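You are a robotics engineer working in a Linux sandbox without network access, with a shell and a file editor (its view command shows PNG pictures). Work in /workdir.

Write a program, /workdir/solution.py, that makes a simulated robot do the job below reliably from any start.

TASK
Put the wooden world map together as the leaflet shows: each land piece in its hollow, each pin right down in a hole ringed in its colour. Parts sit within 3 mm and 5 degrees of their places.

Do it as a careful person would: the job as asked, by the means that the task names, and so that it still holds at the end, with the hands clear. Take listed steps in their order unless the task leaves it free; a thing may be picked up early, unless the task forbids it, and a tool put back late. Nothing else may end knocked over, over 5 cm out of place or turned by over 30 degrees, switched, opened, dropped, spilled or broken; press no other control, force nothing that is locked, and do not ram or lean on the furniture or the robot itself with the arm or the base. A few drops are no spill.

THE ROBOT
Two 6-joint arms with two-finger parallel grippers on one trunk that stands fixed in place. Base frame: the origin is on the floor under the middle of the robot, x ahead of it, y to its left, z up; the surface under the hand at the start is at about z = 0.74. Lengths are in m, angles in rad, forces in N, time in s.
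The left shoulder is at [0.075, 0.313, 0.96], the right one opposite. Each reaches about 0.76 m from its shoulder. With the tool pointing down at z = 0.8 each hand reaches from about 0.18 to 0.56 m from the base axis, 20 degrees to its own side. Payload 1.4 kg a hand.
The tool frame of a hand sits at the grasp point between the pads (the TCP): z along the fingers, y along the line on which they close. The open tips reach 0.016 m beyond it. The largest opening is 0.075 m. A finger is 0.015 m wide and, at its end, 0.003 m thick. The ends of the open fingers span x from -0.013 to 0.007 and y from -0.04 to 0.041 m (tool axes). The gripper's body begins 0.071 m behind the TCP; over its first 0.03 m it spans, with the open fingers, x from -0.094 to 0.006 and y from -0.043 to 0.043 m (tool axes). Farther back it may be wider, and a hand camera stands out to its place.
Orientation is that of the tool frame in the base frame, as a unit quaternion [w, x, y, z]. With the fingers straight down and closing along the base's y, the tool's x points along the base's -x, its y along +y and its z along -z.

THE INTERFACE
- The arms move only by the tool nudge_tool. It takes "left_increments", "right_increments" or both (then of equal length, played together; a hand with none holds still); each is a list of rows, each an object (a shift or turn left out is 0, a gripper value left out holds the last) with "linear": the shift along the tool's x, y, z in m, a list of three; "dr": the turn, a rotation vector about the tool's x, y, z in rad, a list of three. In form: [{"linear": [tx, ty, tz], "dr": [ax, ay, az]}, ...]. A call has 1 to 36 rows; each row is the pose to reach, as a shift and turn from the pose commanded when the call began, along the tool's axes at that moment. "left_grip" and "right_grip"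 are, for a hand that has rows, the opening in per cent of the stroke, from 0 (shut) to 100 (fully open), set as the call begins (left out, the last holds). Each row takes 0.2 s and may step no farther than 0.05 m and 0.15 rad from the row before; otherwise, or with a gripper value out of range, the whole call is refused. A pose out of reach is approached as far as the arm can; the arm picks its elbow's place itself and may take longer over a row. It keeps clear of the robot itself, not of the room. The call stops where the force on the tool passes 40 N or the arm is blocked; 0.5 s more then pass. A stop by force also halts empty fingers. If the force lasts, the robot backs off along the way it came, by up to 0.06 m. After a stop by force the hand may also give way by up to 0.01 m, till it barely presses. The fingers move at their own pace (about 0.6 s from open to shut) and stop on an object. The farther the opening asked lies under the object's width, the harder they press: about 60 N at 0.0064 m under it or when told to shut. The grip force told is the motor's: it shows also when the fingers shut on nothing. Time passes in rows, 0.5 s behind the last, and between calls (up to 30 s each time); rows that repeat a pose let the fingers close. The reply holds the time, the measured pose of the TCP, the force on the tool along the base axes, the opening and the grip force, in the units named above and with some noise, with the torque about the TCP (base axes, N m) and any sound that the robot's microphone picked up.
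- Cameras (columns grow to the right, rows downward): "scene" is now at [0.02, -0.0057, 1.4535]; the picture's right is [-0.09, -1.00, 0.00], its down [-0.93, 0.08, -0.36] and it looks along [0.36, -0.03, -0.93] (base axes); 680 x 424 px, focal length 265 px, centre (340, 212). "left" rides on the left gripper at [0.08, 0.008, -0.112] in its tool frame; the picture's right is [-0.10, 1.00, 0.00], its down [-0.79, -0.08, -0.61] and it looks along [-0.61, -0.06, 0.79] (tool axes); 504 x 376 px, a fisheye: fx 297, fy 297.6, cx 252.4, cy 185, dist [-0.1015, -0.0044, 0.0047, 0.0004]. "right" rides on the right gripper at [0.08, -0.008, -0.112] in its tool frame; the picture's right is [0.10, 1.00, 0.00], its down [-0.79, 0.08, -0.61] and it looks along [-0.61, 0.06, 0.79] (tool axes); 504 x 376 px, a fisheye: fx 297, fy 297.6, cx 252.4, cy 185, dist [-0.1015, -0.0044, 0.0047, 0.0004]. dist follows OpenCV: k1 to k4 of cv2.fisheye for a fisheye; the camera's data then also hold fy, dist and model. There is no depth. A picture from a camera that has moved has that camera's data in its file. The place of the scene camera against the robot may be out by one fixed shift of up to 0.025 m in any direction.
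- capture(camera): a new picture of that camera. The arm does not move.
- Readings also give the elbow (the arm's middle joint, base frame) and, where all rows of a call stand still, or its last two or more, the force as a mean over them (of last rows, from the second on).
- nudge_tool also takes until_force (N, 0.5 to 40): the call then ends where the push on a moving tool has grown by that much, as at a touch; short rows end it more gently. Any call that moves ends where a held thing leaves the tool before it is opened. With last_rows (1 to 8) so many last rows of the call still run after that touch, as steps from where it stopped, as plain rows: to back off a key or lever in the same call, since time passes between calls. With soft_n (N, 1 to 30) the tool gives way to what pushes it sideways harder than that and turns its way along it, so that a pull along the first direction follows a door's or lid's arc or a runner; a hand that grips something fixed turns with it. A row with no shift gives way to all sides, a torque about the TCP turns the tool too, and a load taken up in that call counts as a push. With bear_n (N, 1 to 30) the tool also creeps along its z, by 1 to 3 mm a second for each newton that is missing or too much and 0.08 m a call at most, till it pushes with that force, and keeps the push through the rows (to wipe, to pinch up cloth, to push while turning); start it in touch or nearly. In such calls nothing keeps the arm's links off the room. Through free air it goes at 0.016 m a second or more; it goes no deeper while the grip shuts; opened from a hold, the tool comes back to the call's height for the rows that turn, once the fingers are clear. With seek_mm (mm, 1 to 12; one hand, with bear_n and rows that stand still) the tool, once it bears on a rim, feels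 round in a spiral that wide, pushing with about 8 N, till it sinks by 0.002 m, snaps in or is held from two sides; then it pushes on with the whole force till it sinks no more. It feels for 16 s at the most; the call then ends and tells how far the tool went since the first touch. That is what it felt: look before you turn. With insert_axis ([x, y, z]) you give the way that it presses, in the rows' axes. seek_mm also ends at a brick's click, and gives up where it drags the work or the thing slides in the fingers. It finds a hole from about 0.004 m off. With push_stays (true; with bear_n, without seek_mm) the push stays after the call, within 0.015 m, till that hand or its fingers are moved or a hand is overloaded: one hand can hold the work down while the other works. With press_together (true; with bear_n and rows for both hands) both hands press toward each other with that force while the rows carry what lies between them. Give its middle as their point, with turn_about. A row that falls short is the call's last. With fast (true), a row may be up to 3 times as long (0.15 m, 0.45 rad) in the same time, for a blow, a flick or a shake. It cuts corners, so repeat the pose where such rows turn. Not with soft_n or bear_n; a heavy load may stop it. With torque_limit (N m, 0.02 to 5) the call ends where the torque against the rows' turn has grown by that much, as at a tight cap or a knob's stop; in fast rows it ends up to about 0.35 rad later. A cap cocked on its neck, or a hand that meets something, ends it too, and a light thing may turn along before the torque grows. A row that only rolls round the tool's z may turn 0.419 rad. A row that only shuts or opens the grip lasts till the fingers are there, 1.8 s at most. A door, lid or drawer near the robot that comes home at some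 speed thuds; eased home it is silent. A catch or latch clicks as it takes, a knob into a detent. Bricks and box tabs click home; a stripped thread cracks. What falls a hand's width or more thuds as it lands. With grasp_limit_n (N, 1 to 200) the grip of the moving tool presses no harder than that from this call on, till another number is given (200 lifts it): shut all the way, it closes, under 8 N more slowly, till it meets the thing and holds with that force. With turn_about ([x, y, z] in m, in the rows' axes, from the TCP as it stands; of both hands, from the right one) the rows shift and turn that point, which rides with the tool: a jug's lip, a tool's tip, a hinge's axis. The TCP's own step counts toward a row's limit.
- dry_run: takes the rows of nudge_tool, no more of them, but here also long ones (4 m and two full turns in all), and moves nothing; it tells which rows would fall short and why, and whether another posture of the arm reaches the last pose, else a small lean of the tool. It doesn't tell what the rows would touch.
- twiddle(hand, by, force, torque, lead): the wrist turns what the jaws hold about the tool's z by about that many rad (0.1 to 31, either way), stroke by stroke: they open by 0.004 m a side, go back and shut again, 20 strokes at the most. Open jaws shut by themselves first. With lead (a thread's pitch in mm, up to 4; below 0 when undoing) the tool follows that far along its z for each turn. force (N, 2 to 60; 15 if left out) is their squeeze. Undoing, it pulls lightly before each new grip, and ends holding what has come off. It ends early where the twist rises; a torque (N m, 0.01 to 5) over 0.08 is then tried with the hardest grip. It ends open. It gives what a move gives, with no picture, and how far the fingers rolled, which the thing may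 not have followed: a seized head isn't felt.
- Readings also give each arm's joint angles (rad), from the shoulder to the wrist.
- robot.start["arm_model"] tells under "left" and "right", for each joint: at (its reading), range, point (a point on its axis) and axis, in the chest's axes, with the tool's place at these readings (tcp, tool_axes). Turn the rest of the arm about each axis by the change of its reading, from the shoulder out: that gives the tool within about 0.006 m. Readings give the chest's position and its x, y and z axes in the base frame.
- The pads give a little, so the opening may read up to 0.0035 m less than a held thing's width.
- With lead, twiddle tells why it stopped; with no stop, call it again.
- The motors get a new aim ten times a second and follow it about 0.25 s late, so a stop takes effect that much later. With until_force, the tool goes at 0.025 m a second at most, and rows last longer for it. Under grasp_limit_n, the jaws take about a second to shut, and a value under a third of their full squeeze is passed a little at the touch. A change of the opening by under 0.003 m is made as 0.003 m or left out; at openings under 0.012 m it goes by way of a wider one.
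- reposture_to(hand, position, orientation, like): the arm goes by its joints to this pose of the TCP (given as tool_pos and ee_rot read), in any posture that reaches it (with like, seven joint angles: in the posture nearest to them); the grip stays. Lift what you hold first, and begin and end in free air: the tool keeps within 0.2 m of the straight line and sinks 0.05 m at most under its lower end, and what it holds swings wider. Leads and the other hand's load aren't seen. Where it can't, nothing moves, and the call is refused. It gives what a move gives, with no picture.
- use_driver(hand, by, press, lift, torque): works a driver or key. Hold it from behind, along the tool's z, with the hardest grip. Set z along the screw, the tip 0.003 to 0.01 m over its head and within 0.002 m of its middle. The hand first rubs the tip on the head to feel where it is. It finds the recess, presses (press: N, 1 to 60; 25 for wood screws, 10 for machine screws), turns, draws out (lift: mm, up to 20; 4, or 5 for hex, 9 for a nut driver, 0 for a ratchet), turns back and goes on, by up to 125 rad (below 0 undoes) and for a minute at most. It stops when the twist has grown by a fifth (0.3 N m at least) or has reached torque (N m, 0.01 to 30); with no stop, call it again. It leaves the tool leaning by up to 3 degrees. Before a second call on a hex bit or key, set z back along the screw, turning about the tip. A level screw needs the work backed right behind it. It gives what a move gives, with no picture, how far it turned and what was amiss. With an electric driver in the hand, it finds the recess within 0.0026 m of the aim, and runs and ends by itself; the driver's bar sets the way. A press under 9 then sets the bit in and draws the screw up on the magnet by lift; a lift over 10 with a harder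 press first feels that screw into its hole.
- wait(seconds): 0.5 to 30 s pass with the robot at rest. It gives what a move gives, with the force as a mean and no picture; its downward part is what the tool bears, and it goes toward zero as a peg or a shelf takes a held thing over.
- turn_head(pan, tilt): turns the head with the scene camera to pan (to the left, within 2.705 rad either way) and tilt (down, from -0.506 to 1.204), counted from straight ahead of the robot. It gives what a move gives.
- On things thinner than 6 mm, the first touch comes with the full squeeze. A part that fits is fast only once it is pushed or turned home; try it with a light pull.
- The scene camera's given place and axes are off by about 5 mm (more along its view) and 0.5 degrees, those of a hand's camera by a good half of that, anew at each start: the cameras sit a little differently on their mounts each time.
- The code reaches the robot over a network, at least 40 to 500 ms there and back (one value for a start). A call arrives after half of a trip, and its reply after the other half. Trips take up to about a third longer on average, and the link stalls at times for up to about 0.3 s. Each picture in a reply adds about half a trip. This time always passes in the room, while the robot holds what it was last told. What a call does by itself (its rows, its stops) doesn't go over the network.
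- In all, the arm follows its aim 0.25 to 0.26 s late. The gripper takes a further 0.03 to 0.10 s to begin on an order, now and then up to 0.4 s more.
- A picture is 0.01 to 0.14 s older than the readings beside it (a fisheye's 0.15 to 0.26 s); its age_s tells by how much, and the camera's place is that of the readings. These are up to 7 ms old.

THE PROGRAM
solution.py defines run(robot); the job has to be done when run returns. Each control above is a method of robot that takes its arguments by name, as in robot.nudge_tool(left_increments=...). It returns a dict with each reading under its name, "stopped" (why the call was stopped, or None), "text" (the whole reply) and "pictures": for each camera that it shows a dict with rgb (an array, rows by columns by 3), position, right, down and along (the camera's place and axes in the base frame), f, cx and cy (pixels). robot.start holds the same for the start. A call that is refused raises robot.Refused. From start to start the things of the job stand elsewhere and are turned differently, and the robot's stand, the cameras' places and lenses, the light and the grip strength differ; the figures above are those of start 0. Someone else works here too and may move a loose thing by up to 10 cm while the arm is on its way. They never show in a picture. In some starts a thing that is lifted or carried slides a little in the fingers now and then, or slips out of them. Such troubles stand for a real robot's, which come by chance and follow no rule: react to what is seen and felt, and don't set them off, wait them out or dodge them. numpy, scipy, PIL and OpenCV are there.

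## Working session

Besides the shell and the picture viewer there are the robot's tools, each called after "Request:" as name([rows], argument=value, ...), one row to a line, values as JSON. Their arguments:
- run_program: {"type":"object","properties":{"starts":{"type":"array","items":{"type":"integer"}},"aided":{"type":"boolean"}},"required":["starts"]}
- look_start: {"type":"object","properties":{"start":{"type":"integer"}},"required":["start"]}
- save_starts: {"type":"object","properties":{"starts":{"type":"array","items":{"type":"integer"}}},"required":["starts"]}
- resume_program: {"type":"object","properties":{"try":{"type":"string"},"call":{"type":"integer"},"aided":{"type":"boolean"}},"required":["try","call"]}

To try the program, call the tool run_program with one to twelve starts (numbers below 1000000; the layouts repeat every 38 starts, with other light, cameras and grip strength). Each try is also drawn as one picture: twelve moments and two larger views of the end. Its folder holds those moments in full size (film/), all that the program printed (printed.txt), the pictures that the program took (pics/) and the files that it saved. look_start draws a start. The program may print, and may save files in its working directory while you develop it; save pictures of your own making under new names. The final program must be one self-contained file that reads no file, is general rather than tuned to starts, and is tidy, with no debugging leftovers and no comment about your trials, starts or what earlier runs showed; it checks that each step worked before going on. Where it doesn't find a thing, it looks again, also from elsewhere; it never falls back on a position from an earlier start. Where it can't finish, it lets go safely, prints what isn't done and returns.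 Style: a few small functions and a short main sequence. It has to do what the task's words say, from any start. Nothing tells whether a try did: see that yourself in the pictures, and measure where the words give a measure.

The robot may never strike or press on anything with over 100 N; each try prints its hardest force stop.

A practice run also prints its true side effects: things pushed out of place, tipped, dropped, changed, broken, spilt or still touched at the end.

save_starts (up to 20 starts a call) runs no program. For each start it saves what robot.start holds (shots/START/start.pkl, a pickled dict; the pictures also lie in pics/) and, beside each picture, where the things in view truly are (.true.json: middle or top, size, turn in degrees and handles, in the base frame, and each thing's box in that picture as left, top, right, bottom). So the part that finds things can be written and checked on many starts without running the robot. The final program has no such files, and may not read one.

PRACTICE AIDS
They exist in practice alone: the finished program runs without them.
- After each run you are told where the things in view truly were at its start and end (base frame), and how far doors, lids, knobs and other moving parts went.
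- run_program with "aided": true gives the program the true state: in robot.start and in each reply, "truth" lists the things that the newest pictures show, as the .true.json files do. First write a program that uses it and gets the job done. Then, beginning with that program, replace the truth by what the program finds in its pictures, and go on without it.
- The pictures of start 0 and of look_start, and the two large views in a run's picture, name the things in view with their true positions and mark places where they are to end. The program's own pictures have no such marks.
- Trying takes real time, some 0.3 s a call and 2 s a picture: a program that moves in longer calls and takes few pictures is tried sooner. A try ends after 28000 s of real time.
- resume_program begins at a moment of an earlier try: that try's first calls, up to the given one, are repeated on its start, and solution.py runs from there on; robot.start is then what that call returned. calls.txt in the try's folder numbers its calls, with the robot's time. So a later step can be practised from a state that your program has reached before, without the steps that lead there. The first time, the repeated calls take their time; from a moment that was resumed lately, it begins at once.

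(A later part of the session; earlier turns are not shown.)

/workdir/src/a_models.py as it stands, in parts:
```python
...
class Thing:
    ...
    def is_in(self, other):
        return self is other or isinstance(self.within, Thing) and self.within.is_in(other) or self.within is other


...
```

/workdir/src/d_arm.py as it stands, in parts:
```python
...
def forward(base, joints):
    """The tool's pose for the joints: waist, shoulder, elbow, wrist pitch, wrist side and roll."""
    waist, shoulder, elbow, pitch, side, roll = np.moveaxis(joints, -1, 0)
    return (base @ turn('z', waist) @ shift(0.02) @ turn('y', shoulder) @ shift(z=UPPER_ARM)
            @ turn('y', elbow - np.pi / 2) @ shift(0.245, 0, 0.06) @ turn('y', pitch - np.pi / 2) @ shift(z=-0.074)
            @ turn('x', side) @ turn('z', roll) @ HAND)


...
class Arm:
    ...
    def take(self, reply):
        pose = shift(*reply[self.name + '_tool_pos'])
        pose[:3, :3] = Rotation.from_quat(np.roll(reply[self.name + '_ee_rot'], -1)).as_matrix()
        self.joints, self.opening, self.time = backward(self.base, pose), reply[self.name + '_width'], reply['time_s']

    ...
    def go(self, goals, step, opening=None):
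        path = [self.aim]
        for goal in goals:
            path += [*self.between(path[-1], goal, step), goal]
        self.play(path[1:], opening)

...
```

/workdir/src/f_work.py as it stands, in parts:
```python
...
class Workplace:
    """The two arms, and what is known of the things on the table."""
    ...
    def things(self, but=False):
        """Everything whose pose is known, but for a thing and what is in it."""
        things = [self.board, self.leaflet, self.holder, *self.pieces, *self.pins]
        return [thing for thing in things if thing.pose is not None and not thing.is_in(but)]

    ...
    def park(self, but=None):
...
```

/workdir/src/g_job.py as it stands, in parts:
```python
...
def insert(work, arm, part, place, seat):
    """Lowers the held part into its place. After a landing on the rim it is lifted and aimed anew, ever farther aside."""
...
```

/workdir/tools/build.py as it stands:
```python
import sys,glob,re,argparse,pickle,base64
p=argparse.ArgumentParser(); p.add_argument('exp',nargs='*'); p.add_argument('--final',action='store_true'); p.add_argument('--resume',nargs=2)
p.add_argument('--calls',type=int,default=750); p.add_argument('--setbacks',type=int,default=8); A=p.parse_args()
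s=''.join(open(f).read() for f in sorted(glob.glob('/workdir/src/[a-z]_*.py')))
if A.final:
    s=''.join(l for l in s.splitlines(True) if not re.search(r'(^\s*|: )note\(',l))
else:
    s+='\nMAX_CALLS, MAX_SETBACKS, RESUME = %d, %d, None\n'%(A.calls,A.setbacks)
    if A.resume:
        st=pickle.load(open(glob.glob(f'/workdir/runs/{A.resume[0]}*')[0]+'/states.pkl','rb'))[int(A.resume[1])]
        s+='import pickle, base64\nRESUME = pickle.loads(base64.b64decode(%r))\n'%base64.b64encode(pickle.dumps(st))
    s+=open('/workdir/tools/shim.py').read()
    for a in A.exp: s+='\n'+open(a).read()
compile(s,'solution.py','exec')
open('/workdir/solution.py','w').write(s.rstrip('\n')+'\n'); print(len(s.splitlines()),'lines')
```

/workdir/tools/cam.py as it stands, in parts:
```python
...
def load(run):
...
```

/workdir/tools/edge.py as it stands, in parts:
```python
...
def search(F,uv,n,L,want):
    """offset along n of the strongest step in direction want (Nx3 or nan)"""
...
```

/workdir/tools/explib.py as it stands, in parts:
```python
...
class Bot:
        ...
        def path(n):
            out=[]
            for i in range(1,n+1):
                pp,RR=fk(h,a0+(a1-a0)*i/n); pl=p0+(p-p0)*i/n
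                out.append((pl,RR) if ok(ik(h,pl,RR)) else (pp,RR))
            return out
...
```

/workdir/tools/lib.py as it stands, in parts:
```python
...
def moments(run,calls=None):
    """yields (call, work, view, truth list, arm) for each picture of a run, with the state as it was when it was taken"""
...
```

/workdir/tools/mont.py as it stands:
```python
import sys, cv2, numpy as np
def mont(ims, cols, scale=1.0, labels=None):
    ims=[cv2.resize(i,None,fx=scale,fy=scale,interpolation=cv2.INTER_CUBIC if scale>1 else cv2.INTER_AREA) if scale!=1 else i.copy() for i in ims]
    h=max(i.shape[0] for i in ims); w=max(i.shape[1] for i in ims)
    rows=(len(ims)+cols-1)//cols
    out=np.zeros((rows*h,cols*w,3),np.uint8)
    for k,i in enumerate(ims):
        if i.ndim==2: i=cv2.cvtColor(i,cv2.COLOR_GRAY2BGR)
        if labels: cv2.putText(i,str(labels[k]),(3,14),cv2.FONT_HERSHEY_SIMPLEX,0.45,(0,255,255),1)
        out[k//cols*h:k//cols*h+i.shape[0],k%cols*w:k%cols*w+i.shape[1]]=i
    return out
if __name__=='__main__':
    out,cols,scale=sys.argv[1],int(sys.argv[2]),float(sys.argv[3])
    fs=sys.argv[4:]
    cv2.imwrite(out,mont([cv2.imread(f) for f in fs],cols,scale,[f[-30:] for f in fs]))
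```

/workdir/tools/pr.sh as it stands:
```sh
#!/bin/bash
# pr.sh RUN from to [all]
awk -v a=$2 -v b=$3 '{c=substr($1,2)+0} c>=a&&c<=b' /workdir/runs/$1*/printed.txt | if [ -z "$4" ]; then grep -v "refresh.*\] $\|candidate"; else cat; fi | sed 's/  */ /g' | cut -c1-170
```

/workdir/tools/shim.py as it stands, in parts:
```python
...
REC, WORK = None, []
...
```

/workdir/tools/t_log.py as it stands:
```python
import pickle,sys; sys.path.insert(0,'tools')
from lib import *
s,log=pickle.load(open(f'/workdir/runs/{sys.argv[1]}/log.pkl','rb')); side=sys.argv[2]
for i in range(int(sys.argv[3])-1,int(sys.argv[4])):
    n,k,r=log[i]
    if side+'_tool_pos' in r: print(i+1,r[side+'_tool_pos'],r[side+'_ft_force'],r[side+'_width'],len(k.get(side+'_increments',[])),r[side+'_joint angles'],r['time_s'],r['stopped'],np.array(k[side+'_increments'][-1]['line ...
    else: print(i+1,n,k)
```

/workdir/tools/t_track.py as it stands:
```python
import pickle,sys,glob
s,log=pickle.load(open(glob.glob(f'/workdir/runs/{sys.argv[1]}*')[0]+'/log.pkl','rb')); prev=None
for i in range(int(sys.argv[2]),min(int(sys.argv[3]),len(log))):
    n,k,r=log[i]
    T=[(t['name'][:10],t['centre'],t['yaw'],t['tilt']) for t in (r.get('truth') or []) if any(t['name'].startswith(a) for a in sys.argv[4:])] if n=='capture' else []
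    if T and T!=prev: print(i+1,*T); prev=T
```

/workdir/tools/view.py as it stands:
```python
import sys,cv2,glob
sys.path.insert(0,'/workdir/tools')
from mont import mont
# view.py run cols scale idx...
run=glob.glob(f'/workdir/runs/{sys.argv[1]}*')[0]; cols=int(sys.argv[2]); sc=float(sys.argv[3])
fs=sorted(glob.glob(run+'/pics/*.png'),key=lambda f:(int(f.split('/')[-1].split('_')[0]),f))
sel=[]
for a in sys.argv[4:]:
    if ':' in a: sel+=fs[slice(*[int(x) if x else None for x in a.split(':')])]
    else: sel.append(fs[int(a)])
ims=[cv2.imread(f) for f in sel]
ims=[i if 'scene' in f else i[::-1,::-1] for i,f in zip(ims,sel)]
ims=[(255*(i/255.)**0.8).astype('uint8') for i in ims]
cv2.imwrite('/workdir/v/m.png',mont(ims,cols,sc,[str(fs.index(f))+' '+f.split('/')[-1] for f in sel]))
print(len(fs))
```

View /workdir/v/m.png

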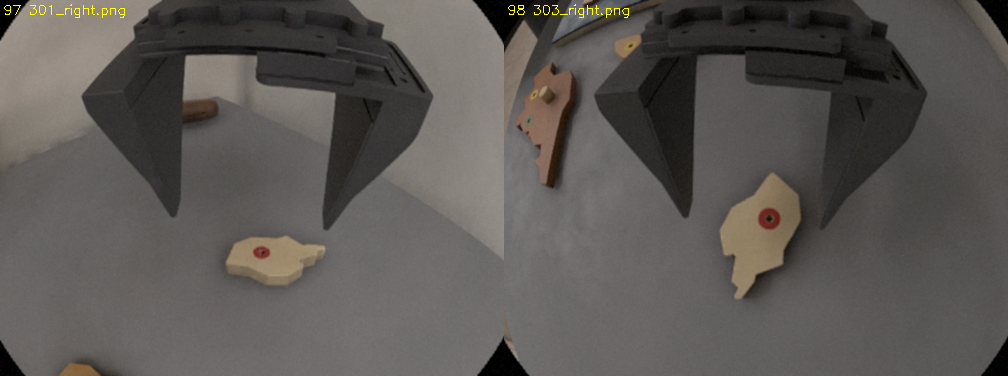

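```bash
cd /workdir && cat > tools/x_sync.py <<'E'
def _run(robot):
    work = Workplace(robot); work.park()
    for arm in work.arms:
        def bias():
            for q in ([0, 0.9, 0.9, 1.0, 0, 1.5], [-0.7 * arm.side, 0.3, 1.7, 0.9, 0, -1.5]):
                q = np.array(q); b = []
                for s in (1, -1):
                    arm.go([q + s * 0.07 * np.array([1, 1, -1, 1, 1, 1]), q], 0.035); b.append(forward(arm.base, arm.joints)[:3, 3] - forward(arm.base, arm.aim)[:3, 3]); j = arm.joints - arm.aim
                print('  bias', np.mean(b, 0) * 1000, 'band', (b[0] - b[1]) * 500, j * 1000)
        def sync():
            pose = forward(arm.base, arm.joints); before = arm.joints; t = arm.time
            r = robot.reposture_to(hand=arm.name, position=pose[:3, 3].tolist(), orientation=np.roll(Rotation.from_matrix(pose[:3, :3]).as_quat(), 1).tolist(), like=REC.last[arm.name + '_joint angles'])
            arm.take(r); arm.aim = before
            print('SYNC', (arm.joints - before) * 1000, arm.time - t, [l for l in r['text'].splitlines() if not re.match(r'(left|right|chest|head|time)', l)])
        bias(); sync(); bias()
        arm.aim = arm.aim + 0.02
        bias(); sync(); bias()
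        work.unparked = [arm]; work.park()
E
python tools/build.py tools/x_sync.py
```

```text
1702 lines
```

Request:
run_program(starts=[318], aided=true)

```text
start 318: the program ran to its end; ended at 166 s after 50 calls; force stops 0; side effects: none; picture: runs/030_start318/film.png
truly, at the start (base frame, m): map board middle [0.379, -0.163, 0.749], turned -89.0 degrees; north america piece middle [0.217, 0.201, 0.756], turned -99.0 degrees; south america piece middle [0.381, 0.247, 0.747], turned 103.0 degrees; greenland piece middle [0.364, 0.148, 0.747], turned -70.0 degrees; africa piece middle [0.395, -0.488, 0.756], turned -80.0 degrees; europe piece middle [0.424, -0.617, 0.747], turned -43.0 degrees; asia piece middle [0.266, -0.534, 0.756], turned -84.0 degrees; australia piece middle [0.504, -0.47, 0.747], turned -57.0 degrees; blue map pin middle [0.539, 0.205, 0.761], turned -65.0 degrees; green map pin middle [0.554, 0.172, 0.761], turned -65.0 degrees; red map pin middle [0.569, 0.139, 0.761], turned -65.0 degrees; yellow map pin middle [0.584, 0.107, 0.761], turned -65.0 degrees; blue map pin middle [0.572, 0.22, 0.761], turned -65.0 degrees; green map pin middle [0.587, 0.187, 0.761], turned -65.0 degrees; red map pin middle [0.602, 0.154, 0.761], turned -65.0 degrees; yellow map pin middle [0.617, 0.122, 0.761], turned -65.0 degrees
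truly, at the end (base frame, m): map board middle [0.379, -0.163, 0.749], turned -89.0 degrees; north america piece middle [0.217, 0.201, 0.756], turned -99.0 degrees; south america piece middle [0.381, 0.247, 0.747], turned 103.0 degrees; greenland piece middle [0.364, 0.148, 0.747], turned -70.0 degrees; africa piece middle [0.395, -0.488, 0.756], turned -80.0 degrees; europe piece middle [0.424, -0.617, 0.747], turned -43.0 degrees; asia piece middle [0.266, -0.534, 0.756], turned -84.0 degrees; australia piece middle [0.504, -0.47, 0.747], turned -57.0 degrees; blue map pin middle [0.539, 0.205, 0.761], turned -65.0 degrees; green map pin middle [0.554, 0.172, 0.761], turned -65.0 degrees; red map pin middle [0.569, 0.139, 0.761], turned -65.0 degrees; yellow map pin middle [0.584, 0.107, 0.761], turned -65.0 degrees; blue map pin middle [0.572, 0.22, 0.761], turned -65.0 degrees; green map pin middle [0.587, 0.187, 0.761], turned -65.0 degrees; red map pin middle [0.602, 0.154, 0.761], turned -65.0 degrees; yellow map pin middle [0.617, 0.122, 0.761], turned -65.0 degrees
                                                                                                                                                                                                                                                                                                                                                                                                                                                                                                                                                                                                                                                                                                                                                                                                                                                                                                                                                                                                                                                                                                                                                                                                                                                                                                                                                        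                                                                                                                                                                                                                                                                                                                                                                                                                                                                                                                                                                                                                                                                                                                                                                                                                                                                                                                                                                                                                                                                                                                                                                                                 
real 168 s, cpu 1 s, setbacks 0 undone []
```

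```bash
cd /workdir && grep -v '^ *$' runs/030*/printed.txt | cut -c1-260
```

```text
  bias [-0.29  0.34 -1.16] band [ 0.2   0.45 -2.65] [ 0.72 -7.33  8.92 -5.55 -3.14 -4.05]
  bias [-0.29  0.17 -0.29] band [ 0.7   0.9  -0.85] [-2.88 -3.56  2.82 -1.24 -0.26  0.33]
SYNC [ 0.03 -1.08  1.6  -1.58 -2.61  0.29] 1.0 []
  bias [ 0.06  0.19 -0.11] band [-0.45  0.7  -2.8 ] [ -0.56   0.8  -11.29   7.87  -1.26  -3.11]
  bias [-0.29  0.17 -0.94] band [ 0.7  0.4 -0.9] [-0.9  -4.16  5.59 -2.75 -2.78 -3.14]
  bias [ 10.46 -27.61  12.94] band [-0.15  0.2  -2.05] [-34.56  33.76 -99.69  27.07 -49.41   3.95]
  bias [  2.01 -16.28  14.16] band [ 0.2   0.45 -0.8 ] [-18.86 -24.75 -14.63 -23.51 -23.55 -28.02]
SYNC [-1.19  0.36 -0.87  0.48  0.36  1.14] 0.7999999999999972 []
  bias [ 0.06 -1.46 -0.71] band [ 0.25  0.15 -2.8 ] [-3.6  -3.15 -2.29  2.97  2.32 -2.07]
  bias [ 0.41 -0.13 -0.39] band [ 0.6   1.   -0.65] [-3.89 -1.57  2.47 -4.54  3.43 -0.91]
  bias [-0.89  0.39  0.09] band [-0.3  0.7 -3.4] [ -0.24 -14.51  15.2   -8.9   -1.08  -0.58]
  bias [ 0.01 -0.11 -0.64] band [-0.95  0.9  -0.8 ] [-3.16 -0.13 -0.64  1.31 -0.77 -1.51]
SYNC [ 0.09 -1.64  0.41  0.23 -1.57  1.95] 0.7999999999999972 []
  bias [-1.09 -0.31 -0.11] band [-0.2  0.5 -3.8] [ -2.01 -15.8   16.21  -8.69   1.82  -2.19]
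  bias [-0.49 -0.11 -0.04] band [-0.65  0.1  -1.5 ] [ 0.26 -3.49 -1.06  2.33 -2.24 -2.89]
  bias [  2.21 -12.16  20.24] band [-0.3   0.25 -4.15] [-27.9  -57.05  23.15 -31.09  18.62 -27.91]
  bias [16.16 -1.01 13.61] band [-1.1   0.5  -1.15] [-20.41 -23.85 -15.22 -23.92 -23.5  -22.71]
SYNC [-1.37 -0.02  0.43 -0.44  0.41  1.31] 0.8999999999999773 []
  bias [-0.44 -0.31 -1.21] band [-0.45  0.1  -3.3 ] [-0.8  -4.48  0.92 -0.5   0.16 -3.11]
  bias [-0.79 -0.51 -0.99] band [-0.75  0.3  -0.85] [-0.61 -4.68  7.02 -4.79 -2.12 -2.82]
real 168 s, cpu 1 s, setbacks 0 undone []
```

```bash
cd /workdir && bash tools/pr.sh 029_start340 393 710 all | grep -v "refresh\|CHECK\| pins " | cut -c1-130 | head -50; echo; bash tools/pr.sh 029_start331 851 1000 all | grep -v "refresh\|CHECK\| pins " | cut -c1-130 | head -30
```

```text
 [410 p144 t889] board share 0.85
 [439 p153 t987] BRING Europe hollow cpu 34
 [441 p154 t990] candidate Europe level 0.740 score 0.55 share 0.61 gap -19.7 [464.8 -11.44 736.84]
 [441 p154 t990] candidate Europe level 0.761 score 0.43 share 0.60 gap -16.6 [462.63 -12.8 740.33]
 [443 p155 t994] candidate Europe level 0.740 score 0.54 share 0.62 gap -11.5 [465.2 -13.6 745.11]
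 [443 p155 t994] candidate Europe level 0.761 score 0.41 share 0.61 gap -10.2 [465.7 -15.27 747.42]
 [445 p156 t1000] candidate Europe level 0.740 score 0.58 share 0.59 gap -17.1 [465.39 -13.17 739.55]
 [445 p156 t1000] candidate Europe level 0.761 score 0.42 share 0.61 gap -12.6 [461.67 -10.84 745.39]
 [449 p157 t1011] survey [('board', [0.407, 0.013]), ('leafl', [0.608, 0.101]), ('pin h', [0.494, 0.356]), ('Green', [0.494, 0.066
 [451 p158 t1017] candidate Europe level 0.740 score 0.79 share 0.97 gap -18.4 [401.18 417.89 739.77]
 [451 p158 t1017] candidate Europe level 0.761 score 0.71 share 0.96 gap -21.8 [401.11 417.88 739.92]
 [453 p159 t1021] candidate Europe level 0.740 score 0.82 share 0.87 gap -24.5 [402.46 417.61 739.69]
 [453 p159 t1021] candidate Europe level 0.761 score 0.67 share 0.87 gap -24.3 [402.5 417.52 739.83]
 [456 p160 t1028] survey [('board', [0.407, 0.013]), ('leafl', [0.608, 0.101]), ('pin h', [0.494, 0.359]), ('Green', [0.494, 0.066
 [458 p161 t1034] candidate Europe level 0.740 score 0.79 share 0.97 gap -21.7 [400.96 417.57 739.78]
 [458 p161 t1034] candidate Europe level 0.761 score 0.71 share 0.97 gap -21.7 [400.96 417.57 739.76]
 [460 p162 t1038] candidate Europe level 0.740 score 0.81 share 0.94 gap -24.3 [402.24 417.58 739.94]
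 [460 p162 t1038] candidate Europe level 0.761 score 0.67 share 0.94 gap -24.2 [402.34 417.54 740. ]
 [463 p163 t1045] survey [('board', [0.407, 0.013]), ('leafl', [0.608, 0.101]), ('pin h', [0.494, 0.356]), ('Green', [0.494, 0.066
 [465 p164 t1051] candidate Europe level 0.740 score 0.80 share 0.97 gap -18.2 [400.85 417.71 739.94]
 [465 p164 t1051] candidate Europe level 0.761 score 0.71 share 0.97 gap -24.2 [400.73 417.7 740.15]
 [467 p165 t1055] candidate Europe level 0.740 score 0.82 share 0.90 gap -24.3 [402.65 417.38 739.94]
 [467 p165 t1055] candidate Europe level 0.761 score 0.67 share 0.90 gap -24.2 [402.67 417.33 740.04]
 [470 p166 t1068] candidate Europe level 0.740 score 0.40 share 0.51 gap -22.5 [466.79 -10.88 734.21]
 [499 p173 t1171] candidate Europe level 0.740 score 0.55 share 0.98 gap -18.2 [401.05 417.37 739.95]
 [499 p173 t1171] candidate Europe level 0.761 score 0.61 share 0.98 gap -18.2 [401.07 417.37 739.95]
 [517 p179 t1242] candidate Europe level 0.740 score 0.82 share 0.95 gap -24.8 [401.05 417.97 739.4 ]
 [517 p179 t1242] candidate Europe level 0.761 score 0.68 share 0.93 gap -24.7 [401.03 417.98 739.52]
 [545 p189 t1330] BRING green pin hole in South America cpu 43
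 [545 p189 t1330] plan green pin left to hole in South America [0.37 0.09] cost 0.02 hold 0 lean 0.00 leeway 0.0
 [548 p190 t1336] at [ 0.44 -0.2 -3.2 5.44 -2.42 -3.79] [-2.6 -1. 0.2]
 [551 p191 t1339] at [ 0.87 0.46 0.11 5.03 1.6 -3.75] [-1.6 0.1 0.3]
 [552 p191 t1340] width 12.0 10.8
 [558 p194 t1351] INSERT green pin [ 0.62 -1.3 19.59] [11.85 0. 4.24] [ 1.2 -0.1 0.7] T[0.384, 0.094] [0.776, 0.806] t0
 [560 p195 t1354] INSERT green pin [0.34 0.63 8.33] [ 6.41 -2.18 1.57] [-3.5 2. 4.8] T[0.383, 0.096] [0.765, 0.795] t1
 [561 p195 t1358] PUSHED [-3.13 6.13 -8.24 4.51 1.39 1.16] [-0.9, 0.3, -0.3] 14
 [563 p196 t1359] INSERT green pin [-0.33 0.36 -1.09] [ 6.16 -5.02 1.74] [-0.4 -0.8 -0.4] T[0.383, 0.096] [0.756, 0.786] t1
 [568 p197 t1368] BRING blue pin hole in North America cpu 44
 [568 p197 t1368] plan blue pin left to hole in North America [0.45 0.12] cost 0.09 hold 0 lean 0.01 leeway 0.0
 [571 p198 t1375] at [-2.75 1.41 -2.94 5.49 1.48 -0.5 ] [-5.2 -1.7 -0.2]
 [575 p199 t1378] at [ 0.4 0.19 1.2 3.51 4.62 -7.67] [-4.9 -2.1 1. ]
 [576 p199 t1380] width 12.0 10.8
 [582 p202 t1390] INSERT blue pin [ 1.92 1.51 20.05] [9.94 8.97 6.85] [ 0.1 0.4 -0.3] T[0.459, 0.125] [0.777, 0.807] t1
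 [584 p203 t1394] INSERT blue pin [-0.08 -1.1 11.47] [ 9.97 6.78 -2.47] [2. 0.1 6.1] T[0.458, 0.122] [0.768, 0.798] t1
 [586 p204 t1399] INSERT blue pin [-0.09 -0.88 11.58] [10.15 8.21 -4.39] [ 3.7 -0.8 5.6] T[0.457, 0.122] [0.768, 0.798] t1
 [588 p205 t1404] INSERT blue pin [ 0.64 -1.27 11.57] [ 9.7 7.11 -2.07] [0.5 0.2 4.8] T[0.458, 0.122] [0.768, 0.798] t1
 [590 p206 t1409] INSERT blue pin [ 0.2 -0.91 11.58] [ 7.73 5.4 -3. ] [-1.3 0.9 3.9] T[0.458, 0.122] [0.768, 0.798] t1
 [592 p207 t1414] INSERT blue pin [-2.74 0.37 11.72] [ 7.23 5.07 -0.14] [0.3 0.8 5.9] T[0.455, 0.123] [0.768, 0.798] t1
 [593 p207 t1418] PUSHED [ 0.49 32.7 -2.63 -10.75 3.99 -2.81] [1.9, -0.8, 0.3] 16
 [595 p208 t1419] INSERT blue pin [-0.67 -0.63 12.15] [22.78 16.49 7.38] [ 0.4 0.5 -0.5] T[0.457, 0.123] [0.768, 0.799] t2

 [866 p266 t1862] board share 0.84
 [891 p275 t1924] BRING South America hollow cpu 79
 [893 p276 t1928] candidate South America level 0.740 score 0.33 share 0.65 gap -11.9 [297.75 -90.83 745.12]
 [895 p277 t1932] candidate South America level 0.740 score 0.38 share 0.62 gap -13.1 [300.77 -90.01 743.78]
 [897 p278 t1937] candidate South America level 0.740 score 0.32 share 0.65 gap -13.9 [297.3 -87.72 742.92]
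 [900 p279 t1945] survey [('board', [0.356, -0.161]), ('leafl', [0.611, -0.106]), ('pin h', [0.511, 0.173]), ('Green', [0.433, -0.
 [902 p280 t1951] candidate South America level 0.740 score 0.86 share 0.93 gap -17.2 [387.77 400.1 736.9 ]
 [902 p280 t1951] candidate South America level 0.761 score 0.73 share 0.93 gap -17.0 [387.54 400.08 737.38]
 [904 p281 t1955] candidate South America level 0.740 score 0.85 share 0.97 gap -16.9 [389.15 399.85 737.25]
 [904 p281 t1955] candidate South America level 0.761 score 0.78 share 0.97 gap -16.8 [389.12 399.83 737.28]
 [904 p281 t1955] candidate South America level 0.761 score 0.44 share 0.71 gap -17.0 [389.13 399.84 737.14]
 [907 p282 t1961] survey [('board', [0.356, -0.161]), ('leafl', [0.611, -0.106]), ('pin h', [0.511, 0.173]), ('Green', [0.433, -0.
 [909 p283 t1967] candidate South America level 0.740 score 0.85 share 0.97 gap -17.2 [387.61 399.82 736.93]
 [909 p283 t1967] candidate South America level 0.761 score 0.74 share 0.97 gap -16.9 [387.39 399.8 737.38]
 [911 p284 t1971] candidate South America level 0.740 score 0.85 share 0.98 gap -17.3 [389.09 399.8 736.81]
 [911 p284 t1971] candidate South America level 0.761 score 0.78 share 0.98 gap -17.4 [389.07 399.82 736.79]
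 [914 p285 t1978] survey [('board', [0.356, -0.161]), ('leafl', [0.611, -0.106]), ('pin h', [0.511, 0.173]), ('Green', [0.433, -0.
 [916 p286 t1984] candidate South America level 0.740 score 0.84 share 0.96 gap -17.2 [387.99 400.06 736.86]
 [916 p286 t1984] candidate South America level 0.761 score 0.73 share 0.95 gap -17.0 [387.77 400.06 737.3 ]
 [918 p287 t1987] candidate South America level 0.740 score 0.84 share 0.97 gap -17.3 [388.89 399.92 736.82]
 [918 p287 t1987] candidate South America level 0.761 score 0.78 share 0.97 gap -17.4 [388.87 399.97 736.74]
 [944 p295 t2070] candidate South America level 0.740 score 0.41 share 0.98 gap -15.8 [388.01 399.52 738.33]
 [958 p299 t2120] candidate South America level 0.740 score 0.69 share 0.99 gap -15.8 [388.15 398.58 738.3 ]
 [958 p299 t2120] candidate South America level 0.761 score 0.71 share 0.99 gap -15.9 [388.14 398.63 738.26]
 [976 p305 t2184] candidate South America level 0.740 score 0.70 share 0.93 gap -18.4 [387.38 399.86 735.76]
 [976 p305 t2184] candidate South America level 0.761 score 0.57 share 0.93 gap -17.9 [386.96 400.16 736.85]
 [992 p311 t2234] BRING blue pin hole in North America cpu 86
 [995 p312 t2242] survey [('board', [0.356, -0.161]), ('leafl', [0.611, -0.106]), ('pin h', [0.511, 0.173]), ('Green', [0.433, -0.
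 [997 p313 t2250] candidate blue pin level 0.740 score 0.37 share 0.55 gap 2.4 [606.04 537.94 748.28]
 [997 p313 t2250] candidate blue pin level 0.740 score 0.37 share 0.55 gap 0.9 [610.52 520.97 746.78]
```

```bash
cd /workdir && bash tools/pr.sh 029_start340 596 710 all | grep -v "refresh\|CHECK\| pins " | cut -c1-130 | tail -22; cat > /tmp/t.py <<'E'
import sys; sys.path.insert(0,'/workdir/tools')
from lib import *
for c,w,v,T,a in moments('029_start340',[710]):
    print([(t.name,(t.pose[:3,3]*1000).round().tolist(),getattr(t.within,'name',None)) for t in w.things() if not t.is_in(w.board)])
E
python /tmp/t.py; bash tools/pr.sh 029_start331 600 700 | grep -v "refresh\| pins " | cut -c1-150 | head -60
```

```text
 [615 p215 t1458] survey [('board', [0.408, 0.014]), ('leafl', [0.608, 0.101]), ('pin h', [0.494, 0.356]), ('Green', [0.495, 0.067
 [617 p216 t1466] candidate pin holder level 0.740 score 0.78 share 1.00 gap -0.6 [500.35 362.71 739.65]
 [617 p216 t1466] candidate pin holder level 0.740 score 0.74 share 1.00 gap -0.6 [500.35 362.71 739.64]
 [619 p217 t1470] candidate pin holder level 0.740 score 0.86 share 1.00 gap 0.6 [501.43 360.81 740.62]
 [619 p217 t1470] candidate pin holder level 0.740 score 0.85 share 1.00 gap 0.5 [501.44 360.8 740.61]
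 [622 p218 t1478] survey [('board', [0.408, 0.014]), ('leafl', [0.608, 0.101]), ('pin h', [0.494, 0.359]), ('Green', [0.495, 0.067
 [624 p219 t1486] candidate pin holder level 0.740 score 0.79 share 1.00 gap -0.6 [500.21 362.28 739.61]
 [624 p219 t1486] candidate pin holder level 0.740 score 0.76 share 1.00 gap -0.6 [500.2 362.27 739.61]
 [626 p220 t1490] candidate pin holder level 0.740 score 0.88 share 1.00 gap 0.6 [501.75 360.88 740.68]
 [626 p220 t1490] candidate pin holder level 0.740 score 0.85 share 1.00 gap 0.6 [501.76 360.88 740.67]
 [629 p221 t1498] survey [('board', [0.408, 0.014]), ('leafl', [0.608, 0.101]), ('pin h', [0.494, 0.356]), ('Green', [0.495, 0.067
 [631 p222 t1506] candidate pin holder level 0.740 score 0.80 share 1.00 gap -0.6 [499.93 362.55 739.64]
 [631 p222 t1506] candidate pin holder level 0.740 score 0.77 share 1.00 gap -0.5 [499.92 362.55 739.66]
 [633 p223 t1510] candidate pin holder level 0.740 score 0.87 share 1.00 gap 0.5 [501.58 360.58 740.55]
 [633 p223 t1510] candidate pin holder level 0.740 score 0.85 share 1.00 gap 0.5 [501.58 360.58 740.56]
 [703 p253 t1690] BRING Europe hollow cpu 58
 [706 p254 t1702] candidate Europe level 0.740 score 0.79 share 0.97 gap -0.4 [400.99 417.85 739.73]
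 [706 p254 t1702] candidate Europe level 0.761 score 0.72 share 0.97 gap -0.3 [400.92 417.84 739.88]
 [706 p254 t1702] SETBACK no way to take the Europe to its place
 [710 p255 t1710] candidate Europe level 0.740 score 0.80 share 0.96 gap -0.2 [400.35 418.55 739.91]
 [710 p255 t1710] candidate Europe level 0.761 score 0.70 share 0.96 gap -0.3 [400.28 418.58 740. ]
 [710 p255 t1710] SETBACK no way to take the Europe to its place
[('leaflet', [608.0, 101.0, 740.0], None), ('pin holder', [502.0, 361.0, 740.0], None), ('Europe', [401.0, 418.0, 740.0], None), ('red pin', [520.0, 343.0, 758.0], 'hole in pin holder')]
 [601 p192 t1266] INSERT yellow pin [ 4.02 -2.28 11.84] [ 1.91 -18.51 4. ] [1.4 0.7 5.1] T[0.503, 0.142] [0.758, 0.788] t0
 [604 p193 t1272] INSERT yellow pin [ 1.2 -0.67 18.02] [ 2.55 -1.08 3.49] [-1.2 0.3 0.6] T[0.501, 0.143] [0.764, 0.795] t1
 [606 p194 t1277] INSERT yellow pin [ 2.19 -1.65 11.89] [ -1.9 -19.24 -3.02] [ 0.9 -0.6 3.9] T[0.502, 0.143] [0.758, 0.788] t0
 [608 p195 t1284] INSERT yellow pin [ 9.25 -2.89 11.59] [ 1.58 -13.54 62.12] [-0.8 0.5 7.2] T[0.499, 0.145] [0.758, 0.788] t1
 [611 p196 t1289] INSERT yellow pin [ 7.43 -1.92 18.64] [ 2.71 -6.96 59.79] [ 0. -0.6 0.1] T[0.497, 0.146] [0.765, 0.795] t1
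 [613 p197 t1294] INSERT yellow pin [ 5.91 -2.82 11.59] [ 2.01 -18.8 16.7 ] [-0.5 0.3 6.1] T[0.495, 0.145] [0.758, 0.788] t0
 [616 p198 t1299] INSERT yellow pin [ 1.04 -1.06 15.89] [ 2.13 4.3 16.13] [ 0.5 -0.3 0.3] T[0.491, 0.146] [0.762, 0.792] t2
 [618 p199 t1304] INSERT yellow pin [ 3.5 1.21 11.72] [ 1.59 -15.79 1.73] [-0.4 0.2 4.2] T[0.493, 0.149] [0.758, 0.788] t1
 [620 p200 t1311] INSERT yellow pin [ 7.5 -3.3 11.85] [ 4.21 -16.62 58.46] [-0.5 0.1 6.6] T[0.489, 0.147] [0.758, 0.788] t1
 [623 p201 t1316] INSERT yellow pin [ 4.03 -3.82 15.76] [ 2.24 -0.13 56.08] [-1. 0.1 0.4] T[0.486, 0.146] [0.762, 0.792] t2
 [625 p202 t1321] INSERT yellow pin [ 6.76 -1.13 11.75] [ 3.34 -18.52 5.87] [-0.6 -0.8 4.6] T[0.488, 0.149] [0.758, 0.788] t0
 [628 p203 t1326] INSERT yellow pin [ 3.91 0.96 16.64] [ 1.05 0.22 12.69] [-0.6 -0.2 0.2] T[0.486, 0.151] [0.763, 0.793] t2
 [630 p204 t1331] INSERT yellow pin [-2.2 1.71 0.01] [-2.84 33.09 67.39] [-0.5 -0.3 4.9] T[0.471, 0.154] [0.746, 0.777] t3
 [635 p205 t1340] CHECK yellow pin [ 0.18 0.49 -0.89] app 0.9 top -0.6 ang 48 T[0.471, 0.154] [0.746, 0.776] t0
 [635 p205 t1340] plan yellow pin left to hole in Africa [ 0.31 -0.19] cost 0.92 hold 3 lean 0.45 leeway 0.0
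 [638 p206 t1344] at [-1.21 -1.11 -2.55 3.67 -4.32 1.75] [-0.3 -0.6 0.7]
 [641 p207 t1347] at [-0.7 -0. -0.44 2.02 -1.78 1.9 ] [0.9 1.3 0.1]
 [642 p207 t1348] width 12.0 10.9
 [648 p210 t1359] INSERT yellow pin [ 0.63 0.33 19.52] [-6.07 -2.3 -4.96] [ 0.4 -0.1 -0.1] T[0.322, -0.188] [0.776, 0.806] t0
 [650 p211 t1364] INSERT yellow pin [-0.03 0.39 7.81] [-3.36 0.96 2.7 ] [ 0.9 -1.5 5. ] T[0.321, -0.188] [0.764, 0.794] t0
 [651 p211 t1371] PUSHED [ 0.71 7.29 -10.61 7.72 -0.69 -0.67] [-1.4, 5.0, -0.2] 32
 [653 p212 t1372] INSERT yellow pin [ 0.29 0.57 -0.63] [-5.09 -0.15 9.38] [ 0.5 -0.9 1.3] T[0.321, -0.187] [0.756, 0.786] t0
 [661 p213 t1396] CHECK yellow pin [-0.04 0. -0.49] app 0.4 top -0.3 ang 47 T[0.321, -0.187] [0.756, 0.786] t0
 [661 p213 t1396] BRING red pin hole in Europe cpu 65
 [661 p213 t1396] plan red pin left to hole in Europe [ 0.42 -0.19] cost 1.23 hold 4 lean 0.60 leeway 0.0
 [666 p214 t1412] at [-2.98 1.49 -2.62 -0.75 -7.63 -3.76] [-0.3 0. 0.7]
 [669 p215 t1415] at [ 0.91 -0.14 -0.71 1.77 2.03 -0.41] [-0.7 0.4 0.6]
 [670 p215 t1416] width 12.0 10.8
 [672 p216 t1419] RESYNC [-12.02 -0.59 -2.79 1.88 -34.56 2.56]
 [673] STOPPED stopped in row 3 (left hand): the held thing left the tool; the commanded pose is now the measured one
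 [673 p216 t1420] SETBACK the left arm stopped: stopped in row 3 (left hand): the held thing left the tool; the commanded pose is now the measured one
 [677 p217 t1435] CHECK Europe [-0.39 -1.18 -0.1 ] app 1.2 top -0.2 ang 47 T[0.423, -0.177] [0.754, 0.768] t0
 [680 p218 t1448] streaks [ 1.93 38.21]
 [680 p218 t1448] plan red pin left to spot on the table [0.27 0.25] cost 7.54 hold 12 lean 0.00 leeway 0.0
 [684 p219 t1456] felt 9.2
 [687 p220 t1461] at [-0.91 0.29 -2.71 5.09 -5.37 -1.58] [-0.4 0. 0.4]
 [689 p220 t1463] at [ 1.07 0.15 0.77 3.37 -1.53 -1.48] [0.7 0.6 0.8]
 [690 p220 t1465] width 12.0 0.0
 [691 p220 t1466] SETBACK the fingers missed the red pin
 [696 p221 t1484] CHECK Europe [-0.83 -1.3 0.25] app 1.2 top -0.1 ang 47 T[0.423, -0.177] [0.754, 0.768] t0
 [699 p222 t1497] streaks [14.69 1.67]
 [699 p222 t1497] plan red pin left to spot on the table [0.27 0.25] cost 8.46 hold 11 lean 0.26 leeway 0.0
```

```bash
cd /workdir && python tools/t_track.py 029_start331 660 810 red "green m" blue "pin h" | sed 's/ map pi//g; s/ map p//g; s/ map //g' | python -c "
import sys,re
for l in sys.stdin:
    print(l.split()[0],*[m for m in re.findall(r'\(.*?\)',l) if not re.search(r'0\.771\]',m)])" | cut -c1-260 | uniq -f1; python tools/t_log.py 029_start331 left 669 675 | cut -c1-130; python tools/view.py 029_start331 4 0.75 215 216 218 219 220 222 244 245
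```

```text
661 ('blue', [0.452, 0.267, 0.761], -99.0, 0) ('green', [0.445, 0.231, 0.761], -114.0, 0) ('red', [0.44, 0.196, 0.761], -100.0, 0) ('red', [0.479, 0.187, 0.761], -119.0, 0)
671 ('blue', [0.401, 0.22, 0.763], -49.0, 2) ('green', [0.423, 0.192, 0.762], -77.0, 5) ('red', [0.445, 0.164, 0.762], 5.0, 1) ('red', [0.478, 0.187, 0.762], -72.0, 1)
677 ('blue', [0.605, -0.053, 0.746], -26.0, 90) ('green', [0.429, 0.1, 0.746], 109.0, 90) ('red', [0.425, 0.116, 0.746], -97.0, 90) ('red', [0.492, 0.176, 0.762], 97.0, 0)
696 ('blue', [0.605, -0.053, 0.746], -26.0, 90) ('green', [0.429, 0.1, 0.746], 109.0, 90) ('red', [0.426, 0.128, 0.746], -97.0, 90) ('red', [0.492, 0.176, 0.762], 97.0, 0)
713 ('blue', [0.605, -0.053, 0.746], -26.0, 90) ('green', [0.429, 0.1, 0.746], 109.0, 90) ('red', [0.281, 0.241, 0.765], -134.0, 90) ('red', [0.492, 0.176, 0.762], 97.0, 0)
721 ('blue', [0.605, -0.053, 0.746], -26.0, 90) ('green', [0.429, 0.1, 0.746], 109.0, 90) ('red', [0.283, 0.241, 0.746], -135.0, 90) ('red', [0.492, 0.176, 0.762], 97.0, 0)
733 ('blue', [0.605, -0.053, 0.746], -26.0, 90) ('green', [0.429, 0.1, 0.746], 109.0, 90) ('red', [0.429, -0.193, 0.808], -176.0, 0) ('red', [0.492, 0.176, 0.762], 97.0, 0)
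735 ('blue', [0.605, -0.053, 0.746], -26.0, 90) ('green', [0.429, 0.1, 0.746], 109.0, 90) ('red', [0.428, -0.193, 0.788], -176.0, 0) ('red', [0.492, 0.176, 0.762], 97.0, 0)
737 ('blue', [0.605, -0.053, 0.746], -26.0, 90) ('green', [0.429, 0.1, 0.746], 109.0, 90) ('red', [0.43, -0.195, 0.783], -175.0, 0) ('red', [0.492, 0.176, 0.762], 97.0, 0)
740 ('blue', [0.605, -0.053, 0.746], -26.0, 90) ('green', [0.429, 0.1, 0.746], 109.0, 90) ('red', [0.428, -0.195, 0.783], -176.0, 1) ('red', [0.492, 0.176, 0.762], 97.0, 0)
743 ('blue', [0.605, -0.053, 0.746], -26.0, 90) ('green', [0.429, 0.1, 0.746], 109.0, 90) ('red', [0.427, -0.195, 0.783], -176.0, 1) ('red', [0.492, 0.176, 0.762], 97.0, 0)
746 ('blue', [0.605, -0.053, 0.746], -26.0, 90) ('green', [0.429, 0.1, 0.746], 109.0, 90) ('red', [0.425, -0.191, 0.78], -176.0, 0) ('red', [0.492, 0.176, 0.762], 97.0, 0)
749 ('blue', [0.605, -0.053, 0.746], -26.0, 90) ('green', [0.429, 0.1, 0.746], 109.0, 90) ('red', [0.492, 0.176, 0.762], 97.0, 0)
783 ('blue', [0.605, -0.053, 0.746], -26.0, 90) ('green', [0.511, 0.218, 0.797], -106.0, 1) ('red', [0.492, 0.176, 0.762], 97.0, 0)
785 ('blue', [0.605, -0.053, 0.746], -26.0, 90) ('green', [0.52, 0.223, 0.777], -110.0, 0) ('red', [0.492, 0.176, 0.762], 97.0, 0)
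787 ('blue', [0.605, -0.053, 0.746], -26.0, 90) ('green', [0.516, 0.223, 0.761], -111.0, 1) ('red', [0.49, 0.176, 0.762], 95.0, 0)
792 ('blue', [0.605, -0.053, 0.746], -26.0, 90) ('green', [0.552, 0.303, 0.746], 170.0, 90) ('red', [0.494, 0.186, 0.762], 96.0, 0)
669 [0.4682, 0.1881, 0.7857] [-0.7, 0.4, 0.6] 0.0238 2 [0.243, 0.503, 0.0, 2.131, -0.117, 1.501, -0.028] 1414.6 None [1.06 0.02 1.
670 [0.4679, 0.1877, 0.7857] [-0.6, 1.5, 0.1] 0.0108 4 [0.243, 0.503, 0.0, 2.131, -0.115, 1.499, -0.023] 1416.2 None [ 0. -0.  0.]
671 capture {'camera': 'left'}
672 [0.4597, 0.1908, 0.8166] [0.7, -0.3, -1.8] 0.0107 11 [0.241, 0.405, 0.0, 2.103, 0.044, 1.503, -0.023] 1419.2 None [-23.28  -2.
673 [0.4745, 0.1856, 0.8334] [2.8, 0.2, -0.5] 0.0 3 [0.243, 0.384, 0.0, 2.084, 0.019, 1.494, -0.024] 1420.2 stopped in row 3 (left
674 [0.4737, 0.1865, 0.8434] [-0.5, -0.4, -0.5] 0.0 8 [0.241, 0.36, 0.0, 2.068, 0.065, 1.494, -0.024] 1422.4 None [-7.62 -0.58 -9.
675 [0.0327, 0.5093, 0.9926] [0.4, 0.9, -0.4] 0.0 30 [-1.702, -0.147, 0.0, 1.899, 1.299, 1.569, -0.003] 1429.0 None [ 316.38  166.
315
```

View /workdir/v/m.png

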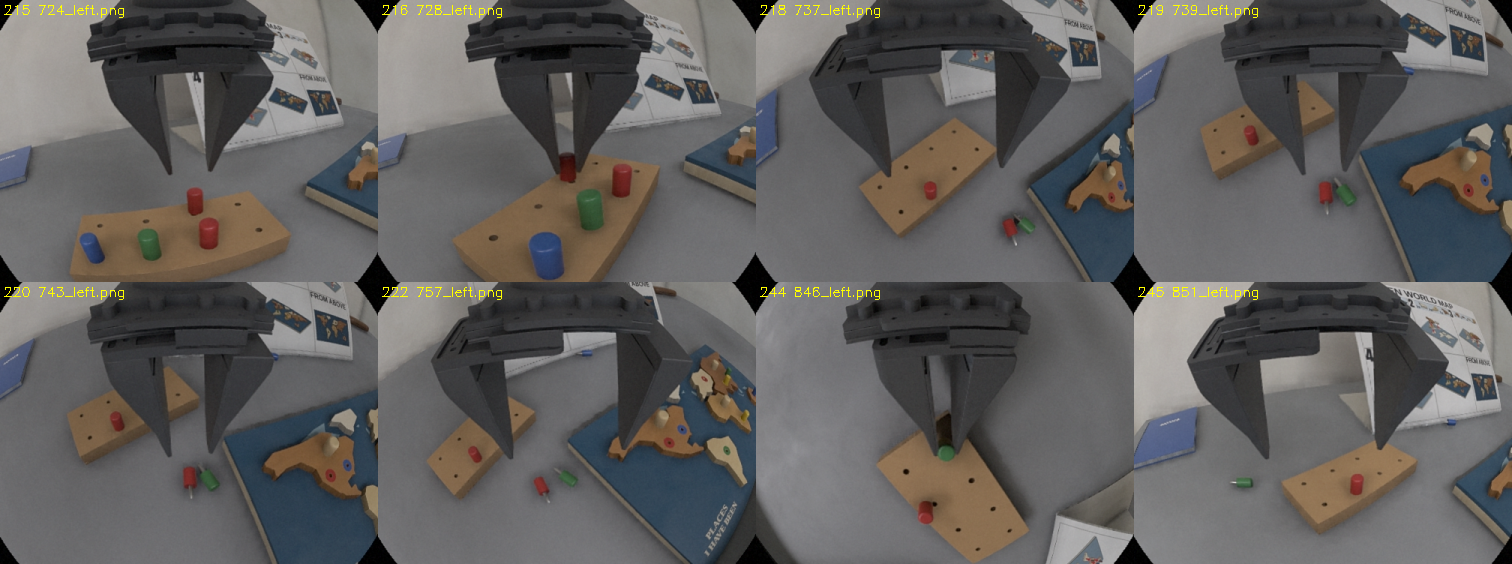

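```bash
cd /workdir && cat > tools/t_holder.py <<'E'
import pickle,sys,glob
import numpy as np
# moves of pins that stand in the holder
for d in sorted(sum([glob.glob('/workdir/runs/'+a+'*') for a in sys.argv[1:]],[])):
    s,log=pickle.load(open(d+'/log.pkl','rb')); known=[]; print(d[-12:])
    for i,(n,k,r) in enumerate(log):
        out=[]
        for t in (r.get('truth') or []) if n=='capture' else []:
            if 'map pin' in t['name'] and 0.759<t['centre'][2]<0.767 and t['tilt']<45:
                c=np.array(t['centre'][:2])*1000
                m=[q for q in known if q[0]==t['name'] and np.hypot(*(q[1]-c))<17]
                if not m: known.append([t['name'],c,i+1]); continue
                q=min(m,key=lambda q:np.hypot(*(q[1]-c)))
                if np.hypot(*(q[1]-c))>2.3: out.append('%s%s(%d,%d)t%d since %d'%(t['name'][0],c.astype(int).tolist(),*(c-q[1]).round(),t['tilt'],q[2])); q[1]=c
                q[2]=i+1
        if out: print('  ',i+1,*out[:4])
E
python tools/t_holder.py 029 027 025 | cut -c1-200; bash tools/pr.sh 029_start331 575 602 | grep -v refresh
```

```text
025_start239
   376 y[593, 191](2,2)t0 since 371
   403 g[534, 250](-1,3)t0 since 400 y[556, 182](-1,3)t0 since 400
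   440 b[523, 285](-1,3)t0 since 423
025_start252
   381 b[593, 392](-3,1)t0 since 379
   397 g[594, 356](-3,1)t0 since 394
   423 g[558, 353](-3,-1)t0 since 420
   452 y[561, 282](-3,0)t0 since 449 r[595, 320](-3,1)t0 since 449
   472 r[559, 318](-3,0)t0 since 449
   501 b[590, 393](-3,1)t0 since 497
   504 g[556, 355](-2,2)t0 since 501
025_start255
025_start263
   384 g[477, 220](-3,2)t0 since 381 r[472, 184](-3,1)t0 since 381
   410 b[482, 257](-2,3)t0 since 405
   441 r[471, 187](-1,3)t0 since 438
027_start228
   375 r[553, 248](-3,0)t0 since 372
   389 b[512, 307](-3,0)t0 since 372
   400 g[532, 278](-3,1)t0 since 394
027_start245
   452 r[482, 243](-2,2)t0 since 449
   477 g[521, 276](-2,3)t1 since 471
   480 g[485, 279](-2,2)t0 since 477
027_start246
   296 b[472, 273](-8,13)t0 since 285 g[471, 237](-7,13)t0 since 285 y[468, 165](-5,13)t0 since 285 b[508, 271](-8,13)t0 since 285
   420 g[471, 240](0,3)t14 since 393 y[466, 167](-2,2)t0 since 393 b[507, 274](-1,3)t0 since 393 g[505, 238](-1,3)t0 since 393
   427 g[472, 243](1,3)t7 since 422 y[467, 172](1,5)t0 since 422 b[509, 278](2,4)t0 since 422 g[508, 241](3,3)t0 since 422
027_start253
   355 b[549, 288](-2,2)t0 since 349 g[553, 252](-2,2)t0 since 349 r[557, 217](-2,3)t0 since 349 r[593, 221](-2,3)t0 since 349
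   421 r[554, 218](-3,1)t0 since 415
   424 b[546, 289](-3,1)t0 since 421
027_start293
   334 b[460, 250](-2,-2)t0 since 331
   420 g[465, 213](0,-3)t0 since 418 r[469, 177](1,-3)t0 since 418
   422 r[465, 178](-4,1)t0 since 420 r[501, 181](-3,-2)t0 since 420
   505 b[463, 250](3,0)t0 since 503
   507 b[456, 248](-7,-2)t0 since 505 g[460, 213](-5,0)t0 since 505
   523 r[498, 181](-3,0)t0 since 520
   551 r[462, 178](-3,0)t0 since 548
   612 b[454, 250](-2,2)t0 since 608
027_start301
029_start318
   312 b[569, 220](-3,0)t0 since 309 g[584, 187](-3,0)t0 since 309
   345 r[599, 155](-3,1)t0 since 342
   377 y[614, 124](-3,2)t5 since 372
   380 r[567, 141](-2,2)t0 since 377
   441 g[583, 190](-1,3)t0 since 436
   444 b[566, 222](-3,2)t0 since 441 r[597, 157](-2,2)t0 since 441
029_start321
   291 r[482, 243](-2,2)t0 since 288 g[521, 275](-2,2)t0 since 288
   319 r[517, 240](-2,2)t0 since 316
   374 r[479, 243](-3,0)t0 since 371 g[518, 275](-3,0)t0 since 371
029_start322
   360 g[511, 222](-3,0)t0 since 357
   385 y[471, 154](-2,2)t0 since 381
   436 b[513, 258](-3,0)t0 since 433
029_start323
   352 b[561, 258](-3,0)t0 since 334 r[560, 186](-3,0)t0 since 334 r[596, 186](-3,1)t0 since 334
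   366 g[560, 223](-3,1)t0 since 363
029_start331
   364 r[504, 186](0,3)t0 since 362
   421 g[463, 218](-2,2)t0 since 419 r[466, 182](-2,2)t0 since 419
   440 r[501, 184](-3,-2)t0 since 437
   506 b[459, 254](-3,2)t0 since 504 g[459, 218](-4,0)t0 since 504 r[460, 182](-6,0)t0 since 504 r[496, 183](-5,-1)t0 since 504
   521 r[501, 180](5,-3)t1 since 517
   608 b[456, 258](-3,4)t0 since 606 g[454, 222](-5,4)t0 since 606 r[453, 186](-7,4)t0 since 606 r[492, 182](-9,2)t0 since 606
   620 b[454, 262](-2,4)t0 since 618 g[451, 226](-3,4)t0 since 618 r[448, 190](-5,4)t0 since 618 r[487, 184](-5,2)t0 since 618
   630 b[452, 265](-2,3)t0 since 628 g[446, 230](-5,4)t0 since 628 r[441, 194](-7,4)t0 since 628 r[480, 186](-7,2)t0 since 628
   677 r[492, 176](12,-10)t0 since 671
   787 g[516, 223](15,4)t1 since 414
   792 r[494, 186](2,10)t0 since 787
   827 g[520, 233](4,10)t3 since 787
   843 r[495, 189](1,3)t1 since 840
029_start340
   556 r[523, 349](-3,0)t0 since 553
 [578 p184 t1221] felt 0.5
 [581 p185 t1226] at [ 0.53 0.26 -1.75 -2.32 -2.98 4.88] [ 0.6 -0.6 0.3]
 [583 p185 t1228] at [-1.04 -0.19 -0.73 -2.19 -8.28 3.82] [-0.2 -0.5 0.1]
 [584 p185 t1230] width 12.0 11.0
 [589 p187 t1241] INSERT yellow pin [-0.84 2.28 15.95] [ 3.22 2.51 -3.38] [-0.3 1.3 0.8] T[0.499, 0.147] [0.762, 0.792] t2
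 [591 p188 t1246] INSERT yellow pin [ 3.4 -2.52 11.83] [ 2.7 -17.34 4.86] [0. 1.3 5.6] T[0.503, 0.142] [0.758, 0.788] t1
 [594 p189 t1251] INSERT yellow pin [-1.06 -1.58 16.45] [ 3.7 0.33 -0.29] [-0.7 -0.1 0.1] T[0.498, 0.143] [0.762, 0.793] t1
 [596 p190 t1256] INSERT yellow pin [ 3.72 -3.84 11.82] [ -0.75 -14.32 -3.1 ] [-1.9 0.9 7.3] T[0.503, 0.141] [0.758, 0.788] t0
 [599 p191 t1262] INSERT yellow pin [ 1.31 -1.85 16.47] [ 0.82 -5.24 -1.84] [0.4 0.6 1.2] T[0.501, 0.143] [0.762, 0.793] t1
 [601 p192 t1266] INSERT yellow pin [ 4.02 -2.28 11.84] [ 1.91 -18.51 4. ] [1.4 0.7 5.1] T[0.503, 0.142] [0.758, 0.788] t0
```

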